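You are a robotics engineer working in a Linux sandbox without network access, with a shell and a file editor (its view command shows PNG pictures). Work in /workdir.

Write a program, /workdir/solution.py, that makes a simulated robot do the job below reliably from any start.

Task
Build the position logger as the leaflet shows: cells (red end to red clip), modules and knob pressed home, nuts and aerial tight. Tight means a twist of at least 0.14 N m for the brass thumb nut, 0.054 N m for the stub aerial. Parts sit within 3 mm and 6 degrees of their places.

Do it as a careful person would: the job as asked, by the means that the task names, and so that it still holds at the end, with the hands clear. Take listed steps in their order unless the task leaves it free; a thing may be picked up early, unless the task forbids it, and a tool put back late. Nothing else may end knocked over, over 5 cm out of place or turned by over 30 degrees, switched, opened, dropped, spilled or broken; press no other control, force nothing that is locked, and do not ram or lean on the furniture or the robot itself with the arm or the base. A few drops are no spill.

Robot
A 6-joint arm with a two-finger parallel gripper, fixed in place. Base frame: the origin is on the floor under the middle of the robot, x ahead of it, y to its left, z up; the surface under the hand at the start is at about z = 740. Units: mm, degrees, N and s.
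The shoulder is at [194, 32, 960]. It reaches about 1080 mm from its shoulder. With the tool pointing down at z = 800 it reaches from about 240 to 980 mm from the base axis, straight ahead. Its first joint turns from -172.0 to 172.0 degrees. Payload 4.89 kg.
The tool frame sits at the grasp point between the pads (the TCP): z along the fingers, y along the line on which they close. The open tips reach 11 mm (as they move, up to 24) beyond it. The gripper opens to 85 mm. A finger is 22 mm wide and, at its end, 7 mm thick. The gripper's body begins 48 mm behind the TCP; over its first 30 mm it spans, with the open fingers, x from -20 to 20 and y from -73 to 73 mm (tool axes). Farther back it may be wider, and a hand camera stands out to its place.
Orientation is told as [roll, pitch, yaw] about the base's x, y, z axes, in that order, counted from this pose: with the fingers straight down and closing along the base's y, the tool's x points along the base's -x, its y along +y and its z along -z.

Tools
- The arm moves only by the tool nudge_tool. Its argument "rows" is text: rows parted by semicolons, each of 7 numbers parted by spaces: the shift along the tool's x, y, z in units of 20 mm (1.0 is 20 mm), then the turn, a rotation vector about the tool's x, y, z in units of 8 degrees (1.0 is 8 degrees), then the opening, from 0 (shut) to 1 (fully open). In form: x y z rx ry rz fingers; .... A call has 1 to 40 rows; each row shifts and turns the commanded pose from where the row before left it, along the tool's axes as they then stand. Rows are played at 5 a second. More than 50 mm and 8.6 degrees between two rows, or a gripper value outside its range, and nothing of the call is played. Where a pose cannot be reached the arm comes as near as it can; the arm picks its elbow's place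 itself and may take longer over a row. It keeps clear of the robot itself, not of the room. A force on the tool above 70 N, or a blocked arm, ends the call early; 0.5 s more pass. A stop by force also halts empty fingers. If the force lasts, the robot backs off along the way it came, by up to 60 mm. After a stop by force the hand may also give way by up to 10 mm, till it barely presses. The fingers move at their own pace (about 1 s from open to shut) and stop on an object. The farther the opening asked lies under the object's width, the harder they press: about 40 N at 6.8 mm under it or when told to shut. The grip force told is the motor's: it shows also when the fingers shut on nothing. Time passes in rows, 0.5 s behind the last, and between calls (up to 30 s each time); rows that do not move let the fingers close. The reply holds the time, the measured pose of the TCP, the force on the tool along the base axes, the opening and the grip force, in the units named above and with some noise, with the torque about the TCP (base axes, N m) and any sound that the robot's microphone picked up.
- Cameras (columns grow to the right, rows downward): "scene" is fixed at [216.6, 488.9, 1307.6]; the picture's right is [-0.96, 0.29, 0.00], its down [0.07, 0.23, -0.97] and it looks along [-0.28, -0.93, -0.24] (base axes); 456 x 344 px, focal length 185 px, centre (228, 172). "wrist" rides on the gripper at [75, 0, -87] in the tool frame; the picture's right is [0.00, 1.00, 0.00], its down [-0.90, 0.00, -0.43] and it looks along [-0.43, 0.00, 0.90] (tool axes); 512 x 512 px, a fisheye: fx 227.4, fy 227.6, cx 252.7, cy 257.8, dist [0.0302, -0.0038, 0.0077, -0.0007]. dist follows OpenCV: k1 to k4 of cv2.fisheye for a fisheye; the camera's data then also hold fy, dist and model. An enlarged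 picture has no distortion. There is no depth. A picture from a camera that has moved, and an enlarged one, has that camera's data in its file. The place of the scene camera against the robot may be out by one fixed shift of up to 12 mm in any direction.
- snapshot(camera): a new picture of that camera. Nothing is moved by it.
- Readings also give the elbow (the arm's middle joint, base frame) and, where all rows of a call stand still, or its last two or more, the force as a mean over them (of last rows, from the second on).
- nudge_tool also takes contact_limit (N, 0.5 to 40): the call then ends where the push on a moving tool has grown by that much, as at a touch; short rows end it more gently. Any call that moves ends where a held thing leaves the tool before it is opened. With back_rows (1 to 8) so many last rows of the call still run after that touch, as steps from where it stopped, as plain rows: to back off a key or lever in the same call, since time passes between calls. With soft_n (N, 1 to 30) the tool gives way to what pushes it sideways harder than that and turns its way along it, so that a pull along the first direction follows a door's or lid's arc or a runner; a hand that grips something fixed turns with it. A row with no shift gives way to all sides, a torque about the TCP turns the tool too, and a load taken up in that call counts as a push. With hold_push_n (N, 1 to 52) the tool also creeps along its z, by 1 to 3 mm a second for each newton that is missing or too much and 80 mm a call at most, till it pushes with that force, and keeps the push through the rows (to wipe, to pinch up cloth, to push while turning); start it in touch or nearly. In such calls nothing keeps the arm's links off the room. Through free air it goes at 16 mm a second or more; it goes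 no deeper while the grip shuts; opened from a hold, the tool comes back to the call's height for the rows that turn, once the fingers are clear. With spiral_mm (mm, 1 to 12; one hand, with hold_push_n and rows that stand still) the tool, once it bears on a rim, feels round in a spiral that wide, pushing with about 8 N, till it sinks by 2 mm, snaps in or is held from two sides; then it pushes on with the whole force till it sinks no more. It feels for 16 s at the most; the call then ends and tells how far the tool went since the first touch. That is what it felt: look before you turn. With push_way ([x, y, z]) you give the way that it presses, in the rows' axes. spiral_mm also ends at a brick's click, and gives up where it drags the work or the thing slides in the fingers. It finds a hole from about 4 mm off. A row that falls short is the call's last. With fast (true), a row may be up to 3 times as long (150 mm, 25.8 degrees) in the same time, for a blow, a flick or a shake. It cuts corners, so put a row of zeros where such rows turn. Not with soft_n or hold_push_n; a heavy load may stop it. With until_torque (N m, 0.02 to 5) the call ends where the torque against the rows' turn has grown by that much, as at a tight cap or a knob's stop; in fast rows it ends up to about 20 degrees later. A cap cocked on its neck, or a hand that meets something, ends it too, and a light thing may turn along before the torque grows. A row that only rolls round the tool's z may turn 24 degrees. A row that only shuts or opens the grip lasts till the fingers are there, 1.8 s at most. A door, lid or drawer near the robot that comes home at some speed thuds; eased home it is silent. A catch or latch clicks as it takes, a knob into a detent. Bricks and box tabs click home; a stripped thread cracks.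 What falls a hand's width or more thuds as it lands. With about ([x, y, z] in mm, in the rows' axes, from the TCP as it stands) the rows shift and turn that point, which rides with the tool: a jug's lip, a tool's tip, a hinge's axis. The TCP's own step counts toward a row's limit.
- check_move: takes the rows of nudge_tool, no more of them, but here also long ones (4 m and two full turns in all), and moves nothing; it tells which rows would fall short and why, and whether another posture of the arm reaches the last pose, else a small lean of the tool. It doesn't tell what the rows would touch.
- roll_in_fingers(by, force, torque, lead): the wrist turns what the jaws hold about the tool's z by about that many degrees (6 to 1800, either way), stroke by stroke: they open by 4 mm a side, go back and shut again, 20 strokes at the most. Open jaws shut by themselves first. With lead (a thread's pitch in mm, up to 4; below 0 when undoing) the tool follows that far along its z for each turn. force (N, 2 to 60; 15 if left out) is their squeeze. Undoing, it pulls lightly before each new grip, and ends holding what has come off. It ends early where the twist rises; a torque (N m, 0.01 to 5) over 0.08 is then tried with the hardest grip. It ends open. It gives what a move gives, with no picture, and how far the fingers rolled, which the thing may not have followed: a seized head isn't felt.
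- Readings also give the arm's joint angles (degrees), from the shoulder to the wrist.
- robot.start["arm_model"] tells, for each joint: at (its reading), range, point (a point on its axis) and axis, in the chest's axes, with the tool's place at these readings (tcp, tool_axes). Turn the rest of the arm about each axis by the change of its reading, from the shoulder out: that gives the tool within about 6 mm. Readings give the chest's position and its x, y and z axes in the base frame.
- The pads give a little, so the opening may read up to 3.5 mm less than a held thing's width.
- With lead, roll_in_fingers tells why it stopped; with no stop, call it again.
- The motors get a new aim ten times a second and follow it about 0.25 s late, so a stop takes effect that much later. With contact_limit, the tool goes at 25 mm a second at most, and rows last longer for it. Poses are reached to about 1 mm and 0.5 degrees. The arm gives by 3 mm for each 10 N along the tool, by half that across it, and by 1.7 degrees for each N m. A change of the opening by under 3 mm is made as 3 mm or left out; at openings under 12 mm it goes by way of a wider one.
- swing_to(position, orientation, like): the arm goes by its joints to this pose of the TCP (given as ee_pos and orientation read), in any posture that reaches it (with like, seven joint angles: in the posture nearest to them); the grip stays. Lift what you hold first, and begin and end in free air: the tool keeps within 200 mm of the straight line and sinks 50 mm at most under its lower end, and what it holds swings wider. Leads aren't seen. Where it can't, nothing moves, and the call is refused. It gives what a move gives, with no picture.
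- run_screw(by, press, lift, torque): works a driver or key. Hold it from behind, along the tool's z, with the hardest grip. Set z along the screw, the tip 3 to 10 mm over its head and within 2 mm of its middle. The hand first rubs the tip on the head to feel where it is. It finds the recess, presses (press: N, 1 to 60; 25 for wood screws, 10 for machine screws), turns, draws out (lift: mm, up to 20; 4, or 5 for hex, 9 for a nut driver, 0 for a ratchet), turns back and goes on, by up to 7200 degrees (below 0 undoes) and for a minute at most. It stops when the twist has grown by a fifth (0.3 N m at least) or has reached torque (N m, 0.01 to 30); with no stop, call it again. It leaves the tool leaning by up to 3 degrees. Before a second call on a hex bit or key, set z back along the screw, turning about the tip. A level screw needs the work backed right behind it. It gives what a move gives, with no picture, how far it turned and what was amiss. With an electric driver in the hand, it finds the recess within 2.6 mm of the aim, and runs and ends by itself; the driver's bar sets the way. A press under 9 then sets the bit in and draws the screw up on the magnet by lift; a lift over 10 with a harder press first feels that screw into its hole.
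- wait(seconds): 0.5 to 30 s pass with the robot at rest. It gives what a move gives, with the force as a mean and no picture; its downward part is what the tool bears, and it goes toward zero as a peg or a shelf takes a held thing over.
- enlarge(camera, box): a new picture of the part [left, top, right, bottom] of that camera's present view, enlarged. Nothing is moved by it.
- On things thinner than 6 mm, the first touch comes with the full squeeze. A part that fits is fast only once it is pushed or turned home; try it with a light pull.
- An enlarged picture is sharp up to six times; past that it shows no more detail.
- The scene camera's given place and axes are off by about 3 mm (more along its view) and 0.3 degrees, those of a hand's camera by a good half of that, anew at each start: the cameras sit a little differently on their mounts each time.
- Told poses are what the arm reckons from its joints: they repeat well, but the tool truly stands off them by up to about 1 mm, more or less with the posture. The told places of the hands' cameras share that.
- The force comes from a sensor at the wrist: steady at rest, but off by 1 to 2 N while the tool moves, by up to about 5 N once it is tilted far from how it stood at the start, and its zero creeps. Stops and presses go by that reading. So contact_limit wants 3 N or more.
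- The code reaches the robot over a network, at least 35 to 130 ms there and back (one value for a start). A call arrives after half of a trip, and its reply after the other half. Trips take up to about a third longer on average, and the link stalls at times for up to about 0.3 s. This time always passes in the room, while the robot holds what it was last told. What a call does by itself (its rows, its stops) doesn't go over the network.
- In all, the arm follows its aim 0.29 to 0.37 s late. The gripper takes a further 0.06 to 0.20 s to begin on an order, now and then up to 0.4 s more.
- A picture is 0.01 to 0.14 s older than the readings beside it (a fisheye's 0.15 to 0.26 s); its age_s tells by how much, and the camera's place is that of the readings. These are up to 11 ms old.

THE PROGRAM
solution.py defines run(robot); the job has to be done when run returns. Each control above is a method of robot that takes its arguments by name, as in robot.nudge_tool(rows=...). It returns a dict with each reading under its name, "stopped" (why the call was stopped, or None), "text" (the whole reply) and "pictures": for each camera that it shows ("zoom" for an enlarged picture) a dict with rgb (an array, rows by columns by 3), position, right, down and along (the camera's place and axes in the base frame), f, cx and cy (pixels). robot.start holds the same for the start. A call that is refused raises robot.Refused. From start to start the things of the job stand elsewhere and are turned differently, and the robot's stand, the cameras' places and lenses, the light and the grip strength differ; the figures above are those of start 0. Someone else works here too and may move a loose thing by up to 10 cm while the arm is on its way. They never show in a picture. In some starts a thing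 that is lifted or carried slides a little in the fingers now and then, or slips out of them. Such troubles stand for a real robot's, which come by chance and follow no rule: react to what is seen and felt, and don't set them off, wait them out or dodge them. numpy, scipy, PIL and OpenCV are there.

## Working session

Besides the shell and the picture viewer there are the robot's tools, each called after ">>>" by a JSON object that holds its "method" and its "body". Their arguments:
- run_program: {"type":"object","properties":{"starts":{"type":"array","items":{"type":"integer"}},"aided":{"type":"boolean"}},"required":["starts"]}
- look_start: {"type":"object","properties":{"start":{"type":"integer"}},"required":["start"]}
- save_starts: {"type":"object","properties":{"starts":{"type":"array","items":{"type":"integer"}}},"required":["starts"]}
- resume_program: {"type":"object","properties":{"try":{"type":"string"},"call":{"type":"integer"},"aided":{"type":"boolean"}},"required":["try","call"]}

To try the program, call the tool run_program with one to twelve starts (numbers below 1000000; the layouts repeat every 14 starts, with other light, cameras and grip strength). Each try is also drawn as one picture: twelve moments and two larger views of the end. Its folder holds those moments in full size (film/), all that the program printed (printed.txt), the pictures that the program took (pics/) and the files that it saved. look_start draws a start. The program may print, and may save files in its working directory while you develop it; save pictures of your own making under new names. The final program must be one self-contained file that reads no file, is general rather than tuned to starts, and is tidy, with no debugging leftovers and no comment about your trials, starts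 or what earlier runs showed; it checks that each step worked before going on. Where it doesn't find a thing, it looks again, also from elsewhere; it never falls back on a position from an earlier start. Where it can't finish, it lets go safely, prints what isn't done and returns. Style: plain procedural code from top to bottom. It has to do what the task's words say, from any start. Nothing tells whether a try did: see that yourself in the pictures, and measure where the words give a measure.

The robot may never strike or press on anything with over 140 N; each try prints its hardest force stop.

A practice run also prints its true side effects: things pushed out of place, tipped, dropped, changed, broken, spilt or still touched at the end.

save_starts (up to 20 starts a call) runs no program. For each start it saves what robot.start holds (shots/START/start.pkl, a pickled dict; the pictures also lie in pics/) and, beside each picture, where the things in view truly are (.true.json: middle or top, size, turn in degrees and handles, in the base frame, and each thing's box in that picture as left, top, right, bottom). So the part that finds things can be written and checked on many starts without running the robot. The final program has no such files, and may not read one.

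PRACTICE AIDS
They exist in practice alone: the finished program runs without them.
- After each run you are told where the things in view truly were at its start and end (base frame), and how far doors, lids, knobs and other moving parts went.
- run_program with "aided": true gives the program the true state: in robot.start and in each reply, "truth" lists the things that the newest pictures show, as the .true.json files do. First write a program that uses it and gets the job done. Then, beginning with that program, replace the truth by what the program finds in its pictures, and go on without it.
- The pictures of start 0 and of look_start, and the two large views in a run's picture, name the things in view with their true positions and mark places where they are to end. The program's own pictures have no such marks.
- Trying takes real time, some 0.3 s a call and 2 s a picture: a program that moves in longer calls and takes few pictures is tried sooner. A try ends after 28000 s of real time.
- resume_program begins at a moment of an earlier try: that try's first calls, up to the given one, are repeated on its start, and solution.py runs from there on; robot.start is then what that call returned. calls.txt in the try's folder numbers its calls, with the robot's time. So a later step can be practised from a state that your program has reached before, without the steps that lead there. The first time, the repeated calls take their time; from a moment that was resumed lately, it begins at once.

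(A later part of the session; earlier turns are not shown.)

>>> {"method": "run_program", "body": {"starts": [229,208,212,213,222,227]}}

```text
start 229: the program ran to its end; ended at 4278 s after 3961 calls; force stops 0; side effects: none; picture: runs/037_start229/film.png
truly, at the start (base frame, mm): white pillar middle [469.0, -428.0, 762.0], turned -97.0 degrees; white pillar middle [497.0, -428.0, 762.0], turned -83.0 degrees; white pillar middle [433.0, -458.0, 745.0], turned 94.0 degrees; white pillar middle [462.0, -663.0, 762.0], turned 84.0 degrees; clear cover middle [595.0, -145.0, 774.0], turned 0.0 degrees; yellow lithium cell middle [534.0, -290.0, 759.0], turned -90.0 degrees; yellow lithium cell middle [447.0, -255.0, 759.0], turned 6.0 degrees; controller module middle [700.0, -684.0, 747.0], turned 151.0 degrees; compass module middle [790.0, -590.0, 747.0], turned 119.0 degrees; receiver module middle [651.0, -534.0, 758.0], turned -74.0 degrees; radio module middle [524.0, -687.0, 747.0], turned 171.0 degrees; charger module middle [756.0, -478.0, 749.0], turned -160.0 degrees; screen module middle [589.0, -682.0, 753.0], turned -124.0 degrees; encoder module middle [610.0, -598.0, 759.0], turned 45.0 degrees; brass thumb nut middle [448.0, -349.0, 757.0], turned 35.0 degrees; brass thumb nut middle [492.0, -385.0, 757.0], turned 171.0 degrees
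truly, at the end (base frame, mm): white pillar middle [590.0, -454.0, 772.0], turned -16.0 degrees; white pillar middle [711.0, -265.0, 772.0], turned 80.0 degrees; white pillar middle [710.0, -455.0, 772.0], turned 121.0 degrees; white pillar middle [590.0, -264.0, 772.0], turned -14.0 degrees; clear cover middle [630.0, -268.0, 801.0], turned -55.0 degrees; yellow lithium cell middle [696.0, -318.0, 771.0], turned -90.0 degrees; yellow lithium cell middle [696.0, -402.0, 771.0], turned -90.0 degrees; controller module middle [652.0, -301.0, 767.0], turned -90.0 degrees; compass module middle [652.0, -350.0, 766.0], turned -90.0 degrees; receiver module middle [652.0, -384.0, 768.0], turned -90.0 degrees; radio module middle [651.0, -421.0, 767.0], turned -90.0 degrees; charger module middle [604.0, -301.0, 767.0], turned -90.0 degrees; screen module middle [604.0, -352.0, 766.0], turned -90.0 degrees; encoder module middle [604.0, -405.0, 779.0], turned -90.0 degrees; brass thumb nut middle [448.0, -349.0, 757.0], turned 35.0 degrees; brass thumb nut middle [492.0, -385.0, 757.0], turned 171.0 degrees
Trying again: let go for practice
Trying again: the part left the fingers
Trying again: the part left the fingers
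Trying again: the part left the fingers
Trying again: let go for practice
Trying again: let go for practice
Trying again: let go for practice
Trying again: let go for practice
Trying again: let go for practice
Trying again: no cover was found
Trying again: no cover was found
Trying again: no cover was found
Not done: cover, nut, nut, nut, nut, aerial, knob

start 208: the program ran to its end; ended at 3551 s after 2138 calls; force stops 0; side effects: none; picture: runs/037_start208/film.png
truly, at the start (base frame, mm): white pillar middle [66.0, 709.0, 762.0], turned -145.0 degrees; white pillar middle [99.0, 643.0, 745.0], turned -45.0 degrees; white pillar middle [279.0, 557.0, 762.0], turned 3.0 degrees; white pillar middle [366.0, 416.0, 762.0], turned 72.0 degrees; clear cover middle [134.0, 849.0, 774.0], turned 45.0 degrees; yellow lithium cell middle [194.0, 703.0, 759.0], turned -45.0 degrees; yellow lithium cell middle [161.0, 670.0, 759.0], turned 135.0 degrees; controller module middle [481.0, 435.0, 752.0], turned -20.0 degrees; compass module middle [499.0, 734.0, 747.0], turned -145.0 degrees; receiver module middle [443.0, 638.0, 758.0], turned -17.0 degrees; radio module middle [577.0, 515.0, 747.0], turned -116.0 degrees; charger module middle [536.0, 676.0, 747.0], turned 159.0 degrees; screen module middle [454.0, 530.0, 757.0], turned -59.0 degrees; encoder module middle [423.0, 470.0, 759.0], turned -99.0 degrees; brass thumb nut middle [173.0, 604.0, 757.0], turned 57.0 degrees; brass thumb nut middle [129.0, 629.0, 749.0], turned -133.0 degrees
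truly, at the end (base frame, mm): white pillar middle [349.0, 626.0, 772.0], turned 144.0 degrees; white pillar middle [433.0, 711.0, 772.0], turned 149.0 degrees; white pillar middle [299.0, 845.0, 772.0], turned -24.0 degrees; white pillar middle [214.0, 760.0, 772.0], turned 45.0 degrees; clear cover middle [324.0, 735.0, 796.0], turned -45.0 degrees; yellow lithium cell middle [327.0, 798.0, 771.0], turned -45.0 degrees; yellow lithium cell middle [387.0, 738.0, 771.0], turned -45.0 degrees; controller module middle [284.0, 778.0, 767.0], turned -45.0 degrees; compass module middle [318.0, 744.0, 766.0], turned -45.0 degrees; receiver module middle [342.0, 720.0, 768.0], turned -45.0 degrees; radio module middle [369.0, 694.0, 767.0], turned -45.0 degrees; charger module middle [251.0, 744.0, 767.0], turned -45.0 degrees; screen module middle [286.0, 709.0, 766.0], turned -46.0 degrees; encoder module middle [324.0, 671.0, 779.0], turned -47.0 degrees; brass thumb nut middle [434.0, 711.0, 793.0], turned -48.0 degrees; brass thumb nut middle [215.0, 760.0, 793.0], turned 10.0 degrees
Trying again: let go for practice
Trying again: let go for practice
Trying again: let go for practice
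Trying again: the fingers met something on their way down
Trying again: the fingers met something on their way down
Trying again: the fingers met something on their way down
Trying again: the fingers met something on their way down
Trying again: the fingers did not close on the part
Trying again: let go for practice
Trying again: let go for practice
Trying again: let go for practice
The position logger is built.

start 212: the program ran to its end; ended at 4632 s after 2798 calls; force stops 0; side effects: none; picture: runs/037_start212/film.png
truly, at the start (base frame, mm): white pillar middle [379.0, -469.0, 762.0], turned 83.0 degrees; white pillar middle [378.0, -440.0, 762.0], turned 38.0 degrees; white pillar middle [323.0, -401.0, 762.0], turned -145.0 degrees; white pillar middle [326.0, -628.0, 762.0], turned 180.0 degrees; clear cover middle [445.0, -195.0, 774.0], turned 0.0 degrees; yellow lithium cell middle [384.0, -340.0, 759.0], turned -90.0 degrees; yellow lithium cell middle [338.0, -340.0, 759.0], turned 90.0 degrees; controller module middle [609.0, -672.0, 747.0], turned -116.0 degrees; compass module middle [464.0, -542.0, 757.0], turned 102.0 degrees; receiver module middle [284.0, -623.0, 748.0], turned 37.0 degrees; radio module middle [435.0, -732.0, 747.0], turned -134.0 degrees; charger module middle [606.0, -601.0, 749.0], turned -9.0 degrees; screen module middle [600.0, -728.0, 747.0], turned 36.0 degrees; encoder module middle [501.0, -625.0, 759.0], turned -70.0 degrees; brass thumb nut middle [275.0, -282.0, 750.0], turned -86.0 degrees; brass thumb nut middle [277.0, -432.0, 750.0], turned -89.0 degrees
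truly, at the end (base frame, mm): white pillar middle [559.0, -506.0, 772.0], turned 7.0 degrees; white pillar middle [561.0, -315.0, 772.0], turned 54.0 degrees; white pillar middle [439.0, -504.0, 772.0], turned -132.0 degrees; white pillar middle [441.0, -314.0, 772.0], turned -171.0 degrees; clear cover middle [500.0, -410.0, 796.0], turned -91.0 degrees; yellow lithium cell middle [546.0, -368.0, 771.0], turned -90.0 degrees; yellow lithium cell middle [546.0, -452.0, 771.0], turned -91.0 degrees; controller module middle [502.0, -352.0, 767.0], turned -90.0 degrees; compass module middle [502.0, -400.0, 766.0], turned -91.0 degrees; receiver module middle [502.0, -434.0, 768.0], turned -90.0 degrees; radio module middle [501.0, -471.0, 767.0], turned -90.0 degrees; charger module middle [454.0, -352.0, 767.0], turned -91.0 degrees; screen module middle [454.0, -402.0, 766.0], turned -91.0 degrees; encoder module middle [454.0, -455.0, 779.0], turned -90.0 degrees; brass thumb nut middle [440.0, -314.0, 793.0], turned -27.0 degrees; brass thumb nut middle [439.0, -504.0, 793.0], turned -124.0 degrees
Trying again: the part left the fingers
Trying again: let go for practice
Trying again: let go for practice
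Trying again: the controller is not in its seat
Trying again: the part left the fingers
Trying again: the fingers met something on their way down
Trying again: the fingers met something on their way down
Trying again: the part left the fingers
Trying again: let go for practice
Trying again: let go for practice
Trying again: let go for practice
Trying again: the part left the fingers
Trying again: the fingers did not close on the part
Trying again: let go for practice
Trying again: the arm finds no way there
Trying again: the arm finds no way there
Trying again: let go for practice
Trying again: let go for practice
The position logger is built.

start 213: the program ran to its end; ended at 4307 s after 3751 calls; force stops 0; side effects: none; picture: runs/037_start213/film.png
truly, at the start (base frame, mm): white pillar middle [339.0, -157.0, 752.0], turned 11.0 degrees; white pillar middle [354.0, -116.0, 762.0], turned -18.0 degrees; white pillar middle [337.0, -243.0, 752.0], turned 117.0 degrees; white pillar middle [592.0, -513.0, 762.0], turned 165.0 degrees; clear cover middle [495.0, -95.0, 774.0], turned 0.0 degrees; yellow lithium cell middle [434.0, -240.0, 759.0], turned -90.0 degrees; yellow lithium cell middle [388.0, -240.0, 759.0], turned 90.0 degrees; controller module middle [571.0, -628.0, 748.0], turned 15.0 degrees; compass module middle [577.0, -445.0, 757.0], turned -136.0 degrees; receiver module middle [658.0, -489.0, 748.0], turned -124.0 degrees; radio module middle [579.0, -574.0, 757.0], turned -125.0 degrees; charger module middle [316.0, -425.0, 747.0], turned -1.0 degrees; screen module middle [655.0, -582.0, 747.0], turned 86.0 degrees; encoder module middle [463.0, -646.0, 749.0], turned -20.0 degrees; brass thumb nut middle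 [444.0, -323.0, 757.0], turned -62.0 degrees; brass thumb nut middle [325.0, -213.0, 750.0], turned 93.0 degrees
truly, at the end (base frame, mm): white pillar middle [489.0, -405.0, 772.0], turned -15.0 degrees; white pillar middle [489.0, -214.0, 772.0], turned 43.0 degrees; white pillar middle [610.0, -214.0, 772.0], turned 175.0 degrees; white pillar middle [610.0, -404.0, 772.0], turned -135.0 degrees; clear cover middle [549.0, -310.0, 796.0], turned -90.0 degrees; yellow lithium cell middle [595.0, -267.0, 771.0], turned -90.0 degrees; yellow lithium cell middle [595.0, -351.0, 771.0], turned -90.0 degrees; controller module middle [551.0, -251.0, 767.0], turned -90.0 degrees; compass module middle [551.0, -299.0, 766.0], turned -90.0 degrees; receiver module middle [551.0, -333.0, 768.0], turned -90.0 degrees; radio module middle [552.0, -370.0, 767.0], turned -89.0 degrees; charger module middle [504.0, -251.0, 768.0], turned -90.0 degrees; screen module middle [503.0, -301.0, 766.0], turned -90.0 degrees; encoder module middle [504.0, -354.0, 779.0], turned -90.0 degrees; brass thumb nut middle [444.0, -323.0, 757.0], turned -62.0 degrees; brass thumb nut middle [325.0, -213.0, 750.0], turned 93.0 degrees
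Trying again: let go for practice
Trying again: let go for practice
Trying again: let go for practice
Trying again: let go for practice
Trying again: let go for practice
Trying again: the fingers met something on their way down
Trying again: the fingers met something on their way down
Trying again: the fingers met something on their way down
Trying again: the fingers met something on their way down
Trying again: let go for practice
Trying again: let go for practice
Trying again: no cover was found
Trying again: no cover was found
Trying again: no cover was found
Not done: cover, nut, nut, nut, nut, aerial, knob

start 222: the program ran to its end; ended at 4201 s after 3077 calls; force stops 0; side effects: none; picture: runs/037_start222/film.png
truly, at the start (base frame, mm): white pillar middle [66.0, 709.0, 762.0], turned -145.0 degrees; white pillar middle [99.0, 643.0, 745.0], turned -45.0 degrees; white pillar middle [279.0, 557.0, 762.0], turned 3.0 degrees; clear cover middle [134.0, 849.0, 774.0], turned 45.0 degrees; yellow lithium cell middle [194.0, 703.0, 759.0], turned -45.0 degrees; yellow lithium cell middle [161.0, 670.0, 759.0], turned 135.0 degrees; controller module middle [481.0, 435.0, 752.0], turned -20.0 degrees; compass module middle [499.0, 734.0, 747.0], turned -145.0 degrees; receiver module middle [443.0, 638.0, 758.0], turned -17.0 degrees; radio module middle [577.0, 515.0, 747.0], turned -116.0 degrees; charger module middle [536.0, 676.0, 747.0], turned 159.0 degrees; screen module middle [454.0, 530.0, 757.0], turned -59.0 degrees; encoder module middle [423.0, 470.0, 759.0], turned -99.0 degrees; brass thumb nut middle [173.0, 604.0, 757.0], turned 57.0 degrees; brass thumb nut middle [129.0, 629.0, 749.0], turned -133.0 degrees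; brass thumb nut middle [279.0, 650.0, 757.0], turned -126.0 degrees
truly, at the end (base frame, mm): white pillar middle [434.0, 711.0, 772.0], turned 160.0 degrees; white pillar middle [349.0, 626.0, 772.0], turned -165.0 degrees; white pillar middle [299.0, 845.0, 772.0], turned -117.0 degrees; white pillar middle [215.0, 760.0, 772.0], turned 55.0 degrees; clear cover middle [325.0, 735.0, 796.0], turned -45.0 degrees; yellow lithium cell middle [327.0, 797.0, 771.0], turned -45.0 degrees; yellow lithium cell middle [387.0, 738.0, 771.0], turned -45.0 degrees; controller module middle [285.0, 778.0, 767.0], turned -45.0 degrees; compass module middle [319.0, 744.0, 766.0], turned -45.0 degrees; receiver module middle [343.0, 720.0, 768.0], turned -44.0 degrees; radio module middle [369.0, 694.0, 767.0], turned -45.0 degrees; charger module middle [251.0, 744.0, 767.0], turned -44.0 degrees; screen module middle [286.0, 708.0, 766.0], turned -45.0 degrees; encoder module middle [324.0, 671.0, 779.0], turned -44.0 degrees; brass thumb nut middle [434.0, 710.0, 793.0], turned -35.0 degrees; brass thumb nut middle [215.0, 760.0, 793.0], turned 11.0 degrees
Trying again: let go for practice
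Trying again: let go for practice
Trying again: the fingers did not close on the part
Trying again: the screen cannot be taken where it lies
Trying again: no screen was found
Trying again: no screen was found
Trying again: let go for practice
Trying again: let go for practice
Trying again: let go for practice
Trying again: let go for practice
The position logger is built.

start 227: the program ran to its end; ended at 3298 s after 2903 calls; force stops 0; side effects: none; picture: runs/037_start227/film.png
truly, at the start (base frame, mm): white pillar middle [339.0, -157.0, 752.0], turned 11.0 degrees; white pillar middle [354.0, -116.0, 762.0], turned -19.0 degrees; white pillar middle [337.0, -243.0, 752.0], turned 117.0 degrees; white pillar middle [592.0, -513.0, 762.0], turned 165.0 degrees; clear cover middle [495.0, -95.0, 774.0], turned 0.0 degrees; yellow lithium cell middle [434.0, -240.0, 759.0], turned -90.0 degrees; yellow lithium cell middle [388.0, -240.0, 759.0], turned 90.0 degrees; controller module middle [571.0, -628.0, 748.0], turned 15.0 degrees; compass module middle [577.0, -445.0, 757.0], turned -136.0 degrees; receiver module middle [658.0, -489.0, 748.0], turned -124.0 degrees; radio module middle [579.0, -574.0, 757.0], turned -125.0 degrees; charger module middle [316.0, -425.0, 747.0], turned -1.0 degrees; screen module middle [655.0, -582.0, 747.0], turned 86.0 degrees; brass thumb nut middle [444.0, -323.0, 757.0], turned -62.0 degrees; brass thumb nut middle [325.0, -213.0, 750.0], turned 93.0 degrees; brass thumb nut middle [334.0, -327.0, 747.0], turned 139.0 degrees
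truly, at the end (base frame, mm): white pillar middle [339.0, -157.0, 752.0], turned 11.0 degrees; white pillar middle [354.0, -116.0, 762.0], turned -19.0 degrees; white pillar middle [337.0, -243.0, 752.0], turned 117.0 degrees; white pillar middle [592.0, -513.0, 762.0], turned 165.0 degrees; clear cover middle [495.0, -95.0, 774.0], turned 0.0 degrees; yellow lithium cell middle [595.0, -268.0, 771.0], turned -89.0 degrees; yellow lithium cell middle [595.0, -352.0, 771.0], turned -90.0 degrees; controller module middle [551.0, -252.0, 767.0], turned -90.0 degrees; compass module middle [551.0, -300.0, 766.0], turned -90.0 degrees; receiver module middle [551.0, -334.0, 768.0], turned -90.0 degrees; radio module middle [551.0, -371.0, 767.0], turned -90.0 degrees; charger module middle [316.0, -425.0, 747.0], turned -1.0 degrees; screen module middle [504.0, -302.0, 773.0], turned -99.0 degrees; encoder module middle [503.0, -355.0, 779.0], turned -90.0 degrees; brass thumb nut middle [444.0, -323.0, 757.0], turned -62.0 degrees; brass thumb nut middle [325.0, -213.0, 750.0], turned 93.0 degrees
Trying again: let go for practice
Trying again: let go for practice
Trying again: let go for practice
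Trying again: no screen was found
Trying again: no screen was found
Trying again: no screen was found
Not done: screen, charger, pillar, pillar, pillar, pillar, cover, nut, nut, nut, nut, aerial, knob
```

```bash
cd /workdir; for s in 213 229; do echo == $s; awk '/DROP cover/{f=1} f' runs/037_start$s/out.txt | head -42 | cut -c1-220; done
```

```text
== 213
1794 2370s DROP cover 1 [  0.23   0.3  831.06] 
1795 2371s TROUBLE let go for practice 
1800 2378s board tile 24396 [  -1.83   -9.4  1079.7 ] 
1854 2432s identify [ 22.14   0.02 778.91] handle [  2.6  26.7 784.2] tilt 69 s138 e0.25 c0.49 lead 138 [o100]
1863 2441s identify [ -0.44  72.94 766.54] handle [ -3.6  72.8 769.6] tilt 172 s-917 e0.31 c-1.66 lead -917 [o101]
1872 2450s identify [-53.26  72.71 767.33] handle [-41.4  74.2 758.6] tilt 14 s-1136 e0.31 c-1.71 lead -1136 [o102]
1881 2460s identify [ 52.51  72.74 767.31] handle [ 43.3  76.4 755.4] tilt 14 s-1102 e0.37 c-1.69 lead -1102 [o103]
1881 2460s survey 4 ['cover'] 
1884 2464s board tile 24406 [  -0.95   -8.88 1079.2 ] 
1977 2549s identify [ 22.11   0.11 778.91] handle [ -0.9  26.8 784.9] tilt 114 s83 e0.24 c0.48 lead 83 [o104]
1986 2558s identify [ -0.4   72.95 766.54] handle [  3.5  76.  756.1] tilt 15 s-966 e0.43 c-1.64 lead -966 [o105]
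1995 2566s identify [ 73.4   90.3  757.67] handle [ 64.8  90.  749.3] tilt 19 s-1283 e0.29 c-1.75 lead -1283 [o106]
2004 2576s identify [-53.22  72.72 767.32] handle [-43.5  74.8 756.7] tilt 12 s-1151 e0.32 c-1.72 lead -1151 [o107]
2013 2585s identify [ 52.91  72.78 767.31] handle [ 43.9  76.  755.9] tilt 13 s-1076 e0.37 c-1.69 lead -1076 [o108]
2013 2585s survey 5 ['cover'] 
2016 2591s board tile 24488 [  -2.82   -8.19 1079.19] 
2070 2645s identify [ 22.02   0.17 778.9 ] handle [  1.4  24.3 793.2] tilt 68 s119 e0.19 c0.46 lead 119 [o109]
2079 2655s identify [ -0.48  72.98 766.55] handle [  4.   74.8 756.6] tilt 10 s-1044 e0.37 c-1.67 lead -1044 [o110]
2088 2664s identify [-53.3   72.75 767.34] handle [-44.4  74.3 757.8] tilt 11 s-1146 e0.31 c-1.74 lead -1146 [o111]
2097 2674s identify [ 52.83  72.81 767.31] handle [ 38.7  87.5 758.9] tilt 172 s-905 e0.38 c-1.78 lead -905 [o112]
2097 2674s survey 4 ['cover'] 
2100 2678s board tile 24562 [  -2.82   -8.1  1079.6 ] 
2193 2763s identify [ 21.06  -0.04 776.92] handle [ -0.2  33.1 788.6] tilt 95 s-19 e0.15 c0.23 lead -19 [o113]
2202 2772s identify [ -0.6   72.98 766.55] handle [ -0.4  74.9 756.3] tilt 10 s-1023 e0.39 c-1.67 lead -1023 [o114]
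2211 2781s identify [ 76.37  86.42 757.69] handle [ 64.6  87.6 768. ] tilt 173 s-1028 e0.26 c-1.72 lead -1028 [o115]
2220 2791s identify [-53.3   72.76 767.35] handle [-44.7  74.6 757.2] tilt 11 s-1141 e0.32 c-1.73 lead -1141 [o116]
2229 2800s identify [ 52.47  72.79 767.31] handle [ 47.3  73.6 766.1] tilt 169 s-1003 e0.25 c-1.70 lead -1003 [o117]
2229 2800s survey 5 ['cover'] 
2232 2806s board tile 24540 [  -2.22   -7.21 1079.52] 
2286 2860s identify [ 22.01   0.24 778.91] handle [  3.5  25.  787. ] tilt 70 s144 e0.23 c0.45 lead 144 [o118]
2295 2869s identify [ -0.21  73.02 766.56] handle [ -3.1  75.9 756.1] tilt 14 s-1019 e0.41 c-1.67 lead -1019 [o119]
2304 2878s identify [-53.27  72.79 767.35] handle [-44.5  74.3 759.2] tilt 16 s-1188 e0.29 c-1.73 lead -1188 [o120]
2313 2887s identify [ 52.49  72.83 767.33] handle [ 51.3  76.1 755.9] tilt 14 s-1141 e0.34 c-1.72 lead -1141 [o121]
2313 2887s survey 4 ['cover'] 
2316 2891s board tile 24489 [  -1.52   -7.61 1079.72] 
2409 2975s identify [ 22.24   0.07 778.91] handle [ -1.1  25.4 787.3] tilt 59 s196 e0.25 c0.40 lead 196 [o122]
2418 2984s identify [ -0.06  73.01 766.56] handle [ -1.9  74.9 756.8] tilt 11 s-1013 e0.38 c-1.65 lead -1013 [o123]
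2427 2993s identify [ 72.96  87.25 757.91] handle [ 71.2  89.  757. ] tilt 7 s-955 e0.32 c-1.74 lead -955 [o124]
2436 3003s identify [-53.24  72.78 767.34] handle [-44.1  74.6 757.1] tilt 12 s-1154 e0.31 c-1.72 lead -1154 [o125]
2445 3012s identify [ 52.89  72.84 767.32] handle [ 43.9  76.2 755.6] tilt 14 s-1082 e0.37 c-1.69 lead -1082 [o126]
2445 3012s survey 5 ['cover'] 
2445 3012s TROUBLE no cover was found 
== 229
1806 2278s DROP cover 0.64 [-80.07 -25.71 822.92] 
1807 2279s TROUBLE let go for practice 
1812 2284s board tile 14821 [   0.68   -7.52 1082.36] 
1866 2335s identify [-131.52  -18.22  757.89] handle [-111.4   -2.2  781.8] tilt 8 s-206 e0.18 c-0.14 lead -206 [o096]
1875 2343s identify [-53.14  73.29 767.33] handle [-47.5  72.6 771.6] tilt 167 s-927 e0.24 c-1.50 lead -927 [o097]
1884 2351s identify [-34.02  72.78 767.45] handle [-40.8  61.  772.2] tilt 165 s-578 e0.27 c-0.99 lead -578 [o098]
1893 2360s identify [-107.2   -35.16  767.14] handle [-126.6  -13.2  782.6] tilt 61 s-554 e0.05 c-0.69 lead -554 [o099]
1902 2368s identify [-131.1     1.97  757.47] handle [-115.1   -7.1  780.4] tilt 45 s-579 e0.19 c-0.85 lead -579 [o100]
1902 2368s survey 5 ['cover'] 
1905 2373s board tile 14740 [   1.18   -6.72 1080.96] 
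1998 2454s identify [-131.46   -6.78  757.78] handle [-108.1   -1.9  797.7] tilt 139 s-311 e0.10 c-0.03 lead -311 [o101]
2007 2462s identify [-132.05  -25.29  757.75] handle [-108.1   -8.1  782.5] tilt 103 s-455 e0.10 c-0.33 lead -455 [o102]
2016 2470s identify [-53.02  73.28 767.33] handle [-39.4  73.4 768.2] tilt 165 s-888 e0.26 c-1.48 lead -888 [o103]
2025 2478s identify [-33.52  72.8  767.46] handle [-40.9  63.7 762.3] tilt 11 s-570 e0.36 c-1.02 lead -570 [o104]
2034 2487s identify [-107.17  -34.83  767.13] handle [-113.3   -7.7  793.6] tilt 95 s-476 e-0.00 c-0.41 lead -476 [o105]
2034 2487s survey 5 ['cover'] 
2037 2493s board tile 14808 [   0.68   -5.23 1081.07] 
2091 2544s identify [-131.6   -18.07  757.89] handle [-111.    -2.7  782.5] tilt 9 s55 e0.23 c0.15 lead 55 [o106]
2100 2552s identify [-53.04  73.4  767.35] handle [-48.4  73.5 767.3] tilt 167 s-1001 e0.21 c-1.55 lead -1001 [o107]
2109 2560s identify [-32.58  72.87 767.48] handle [-36.3  74.2 761.9] tilt 167 s-932 e0.26 c-1.42 lead -932 [o108]
2118 2569s identify [-107.23  -35.15  767.13] handle [-123.8  -11.3  775.8] tilt 82 s-532 e0.03 c-0.62 lead -532 [o109]
2127 2577s identify [-120.02  -71.45  757.6 ] handle [-116.9  -66.7  774.6] tilt 95 s-1149 e0.04 c-1.90 lead -1149 [o110]
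2136 2586s identify [-103.54  -62.4   801.77] handle [-99.9 -55.7 790.7] tilt 93 s-834 e0.12 c-1.82 lead -834 [o111]
2145 2595s identify [-130.77    2.04  757.46] handle [-111.3   -7.7  785.4] tilt 13 s23 e0.23 c0.08 lead 23 [o112]
2145 2595s survey 7 ['cover'] 
2148 2600s board tile 14707 [   1.38   -5.52 1080.77] 
2241 2679s identify [-131.6    -6.81  757.78] handle [-110.    -2.8  781.8] tilt 8 s-6 e0.23 c0.04 lead -6 [o113]
2250 2688s identify [-132.14  -25.35  757.75] handle [-118.8   -7.1  784.6] tilt 117 s-392 e0.15 c-0.58 lead -392 [o114]
2259 2696s identify [-53.01  73.39 767.34] handle [-59.1  62.8 765.2] tilt 15 s-850 e0.25 c-1.22 lead -850 [o115]
2268 2703s identify [-33.87  72.88 767.47] handle [-43.5  62.5 762.9] tilt 167 s-772 e0.24 c-0.98 lead -772 [o116]
2277 2712s identify [-107.12  -34.69  767.12] handle [-125.   -11.4  784.5] tilt 100 s-479 e0.06 c-0.59 lead -479 [o117]
2277 2712s survey 5 ['cover'] 
2280 2718s board tile 14847 [  -0.22   -6.63 1081.57] 
2334 2768s identify [-131.53  -17.99  757.89] handle [-111.1   -2.8  782.2] tilt 9 s-44 e0.24 c-0.02 lead -44 [o118]
2343 2776s identify [-53.03  73.22 767.35] handle [-37.   73.9 763.8] tilt 167 s-961 e0.26 c-1.52 lead -961 [o119]
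2352 2784s identify [-34.43  72.84 767.46] handle [-42.2  62.7 766.4] tilt 164 s-824 e0.27 c-1.05 lead -824 [o120]
2361 2793s identify [-107.23  -34.82  767.15] handle [-110.9   -6.9  782.4] tilt 89 s-522 e0.08 c-0.48 lead -522 [o121]
2370 2802s identify [-130.96    2.62  757.46] handle [-113.3   -2.9  786.2] tilt 42 s-228 e0.19 c-0.15 lead -228 [o122]
2370 2802s survey 5 ['cover'] 
2373 2806s board tile 14855 [  -0.01   -6.12 1081.67] 
2466 2885s identify [-131.46   -6.55  757.78] handle [-110.1   -2.8  781.1] tilt 7 s-110 e0.20 c-0.07 lead -110 [o123]
2475 2894s identify [-132.22  -25.4   757.75] handle [-114.8   -7.3  775.5] tilt 117 s-704 e0.02 c-0.48 lead -704 [o124]
```

```bash
cd /workdir; for s in 227; do echo == $s; awk '/DROP screen/{f=1} f' runs/037_start$s/out.txt | head -40 | cut -c1-220; done; echo == 222; awk '/DROP screen/{f=1} /STEP/{if(f)exit} f' runs/037_start222/out.txt | cut -c1-200 | awk 'NR<30 || /TROUBLE|survey|pick/'
```

```text
== 227
979 1326s DROP screen 1 [ -7.96 -46.05 817.61] 
980 1327s TROUBLE let go for practice 
985 1335s board tile 958 [  -2.53   -4.59 1077.42] 
1039 1389s identify [ -8.   -42.85 766.89] screen [ -9.4 -48.2 764.3] tilt 174 s800 e0.34 c0.97 lead 800 [o064]
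1039 1389s survey 1 ['screen'] 
1042 1394s board tile 967 [  -2.22   -4.22 1077.91] 
1135 1480s identify [ -8.05 -43.05 766.89] screen [ -9.4 -48.3 764.3] tilt 174 s797 e0.34 c0.98 lead 797 [o065]
1144 1490s identify [-190.06 -124.46  757.57] screen [-196.8 -123.8  762.2] tilt 61 s-582 e0.21 c-1.52 lead -582 [o066]
1153 1500s identify [-229.08  -22.33  757.54] screen [-238.1  -36.9  769.7] tilt 76 s-472 e0.03 c-0.61 lead -472 [o067]
1162 1509s identify [-184.26  -22.46  757.54] screen [-192.3   -9.5  761.1] tilt 58 s-776 e0.09 c-1.83 lead -776 [o068]
1171 1519s identify [-229.6  -125.21  757.59] screen [-247.  -123.8  764.4] tilt 65 s-520 e0.22 c-1.51 lead -520 [o069]
1180 1529s identify [-230.52 -157.45  757.48] screen [-230.7 -151.   754.3] tilt 117 s-985 e0.10 c-1.94 lead -985 [o070]
1189 1538s identify [-185.33 -122.09  769.44] screen [-188.5 -123.   760.9] tilt 64 s-716 e0.18 c-1.55 lead -716 [o071]
1198 1548s identify [-234.14 -122.8   769.54] screen [-237.6 -123.6  764.7] tilt 66 s-550 e0.21 c-1.56 lead -550 [o072]
1207 1558s identify [-199.14 -154.22  757.42] screen [-199.4 -152.3  764.6] tilt 79 s-929 e0.04 c-1.96 lead -929 [o073]
1207 1558s survey 9 ['screen'] 
1210 1564s board tile 941 [  -2.74   -5.29 1078.22] 
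1264 1618s identify [ -7.68 -43.31 766.9 ] screen [ -9.4 -48.3 764.3] tilt 175 s826 e0.35 c0.97 lead 826 [o074]
1264 1618s survey 1 ['screen'] 
1267 1623s board tile 956 [  -1.93   -5.09 1077.32] 
1360 1708s identify [ -7.82 -42.95 766.89] screen [ -9.6 -48.3 764.6] tilt 175 s825 e0.35 c0.97 lead 825 [o075]
1369 1718s identify [-187.65 -125.18  757.58] screen [-199.5 -123.5  761. ] tilt 59 s-611 e0.21 c-1.49 lead -611 [o076]
1378 1728s identify [-229.77  -23.11  757.54] screen [-241.   -46.4  771.7] tilt 69 s-263 e0.15 c-0.21 lead -263 [o077]
1387 1737s identify [-184.39  -23.3   757.54] screen [-183.9   -6.5  776.9] tilt 133 s-883 e0.06 c-1.83 lead -883 [o078]
1396 1747s identify [-229.39 -125.58  757.6 ] screen [-242.2 -123.8  763.9] tilt 64 s-659 e0.16 c-1.51 lead -659 [o079]
1405 1756s identify [-229.25 -158.68  757.48] screen [-221.9 -165.1  757.3] tilt 70 s-838 e0.12 c-1.86 lead -838 [o080]
1414 1766s identify [-183.02 -122.79  769.49] screen [-184.2 -123.6  761.6] tilt 62 s-554 e0.25 c-1.55 lead -554 [o081]
1423 1776s identify [-233.9  -123.17  769.55] screen [-234.7 -123.8  765.1] tilt 67 s-520 e0.23 c-1.57 lead -520 [o082]
1432 1786s identify [-199.65 -154.4   757.41] screen [-195.7 -153.   768.7] tilt 71 s-808 e0.04 c-1.91 lead -808 [o083]
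1432 1786s survey 9 ['screen'] 
1435 1792s board tile 960 [  -2.04   -5.4  1077.72] 
1489 1846s identify [ -8.11 -42.25 766.9 ] screen [ -9.5 -48.3 764.3] tilt 174 s805 e0.33 c0.99 lead 805 [o084]
1489 1846s survey 1 ['screen'] 
1492 1851s board tile 939 [  -1.93   -5.69 1077.12] 
1585 1937s identify [ -8.02 -43.2  766.9 ] screen [ -9.5 -48.2 764.6] tilt 175 s792 e0.34 c0.94 lead 792 [o085]
1594 1947s identify [-187.4  -126.38  757.58] screen [-200.9 -125.3  764.3] tilt 55 s-525 e0.25 c-1.47 lead -525 [o086]
1603 1957s identify [-229.52  -22.34  757.54] screen [-240.3  -41.   768.4] tilt 93 s-575 e0.04 c-0.96 lead -575 [o087]
1612 1966s identify [-184.11  -22.    757.54] screen [-183.8   -1.3  768.3] tilt 121 s-702 e0.09 c-1.79 lead -702 [o088]
1621 1976s identify [-229.62 -125.46  757.6 ] screen [-239.  -123.8  764. ] tilt 64 s-551 e0.21 c-1.52 lead -551 [o089]
1630 1986s identify [-229.95 -158.37  757.48] screen [-230.6 -162.3  748.8] tilt 78 s-1320 e0.09 c-1.95 lead -1320 [o090]
== 222
969 1204s DROP screen 1 [ -8.48 -47.02 821.11] 
970 1205s TROUBLE let go for practice 
975 1211s board tile 949 [   0.64  -36.21 1074.22] 
1029 1261s identify [ -9.11 -36.88 766.99] screen [ -9.3 -48.1 761.2] tilt 172 s550 e0.38 c0.65 lead 550 [o061]
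1029 1261s survey 1 [] 
1038 1269s identify [ -9.29 -48.06 761.19] screen [ -9.5 -47.6 760.7] tilt 172 s655 e0.39 c0.82 lead 20 [o062]
1038 1269s set down: tilt 112.50 lean 60.00 room 17.51 at [208. -47. 750.] 
1038 1269s pick lean 0.92 width 33.00 opening 50.98 cost 16.29 grasp [-14.91   0.   -10.2 ] 
1046 1279s !! off [-2.46 -3.04 -2.6 ] [62.5, 47.0, 0.0, 78.0, 125.7, 89.0, 87.1] 
1046 1281s gap 14.30 F [5.5, 10.0, 3.4] 
1046 1281s TROUBLE the fingers did not close on the part 
1048 1283s !! off [2.5 2.9 2.7] [62.6, 46.1, 0.0, 77.9, 124.0, 89.0, 86.5] 
1058 1294s identify [ -9.49 -47.55 762.71] screen [ -9.1 -48.  761.2] tilt 175 s487 e0.36 c0.59 lead 25 [o063]
1058 1294s TROUBLE the screen cannot be taken where it lies 
1069 1305s identify [ -9.1  -47.96 763.24] screen [ -9.2 -47.7 761.7] tilt 175 s462 e0.34 c0.60 lead 11 [o064]
1072 1308s board tile 1278 [   0.56  -34.73 1074.03] 
1126 1357s identify [  2.85 -47.48 766.99] screen [  1.2 -51.  772.2] tilt 50 s761 e0.64 c0.04 lead 761 [o065]
1135 1367s identify [ 313.43 -145.89  747.61] screen [ 310.7 -134.6  755.4] tilt 93 s-824 e0.12 c-1.47 lead -824 [o066]
1135 1367s survey 2 ['screen'] 
1138 1372s board tile 1300 [   1.75  -36.2  1074.6 ] 
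1231 1452s identify [  2.82 -47.48 766.99] screen [  1.6 -51.2 772.7] tilt 50 s698 e0.59 c0.10 lead 698 [o067]
1240 1461s identify [-184.82 -127.56  757.6 ] screen [-182.6 -124.7  762.2] tilt 68 s-277 e0.27 c-0.84 lead -277 [o068]
1249 1469s identify [-180.28 -125.19  769.54] screen [-182.7 -124.5  760.7] tilt 69 s-286 e0.28 c-0.83 lead -286 [o069]
1258 1477s identify [-183.78 -159.27  757.49] screen [-183.  -119.2  770.1] tilt 117 s-321 e0.18 c-0.47 lead -321 [o070]
1267 1485s identify [-249.1     9.59  766.46] screen [-240.     5.5  762.3] tilt 55 s-296 e0.21 c-0.67 lead -296 [o071]
1267 1485s survey 5 ['screen'] 
1270 1493s board tile 1287 [   0.51  -33.95 1073.73] 
1324 1542s identify [  3.06 -47.4  766.99] screen [  1.3 -50.9 772.2] tilt 50 s774 e0.63 c0.12 lead 774 [o072]
1324 1542s survey 1 [] 
1333 1551s TROUBLE no screen was found 
1392 1606s survey 1 [] 
1467 1677s survey 2 ['screen'] 
1608 1802s survey 6 ['screen'] 
1665 1857s survey 1 ['screen'] 
1797 1975s survey 5 ['screen'] 
1797 1975s TROUBLE no screen was found 
1856 2035s survey 1 ['screen'] 
1952 2120s survey 1 [] 
2018 2183s survey 1 [] 
2027 2192s pick lean 19.93 width 35.00 opening 43.00 cost 1.87 grasp [ 0.   -9.95 28.38] 
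2053 2229s pick lean 0.00 width 33.00 opening 41.00 cost 0.64 grasp [ 0.    0.   30.96] 
```

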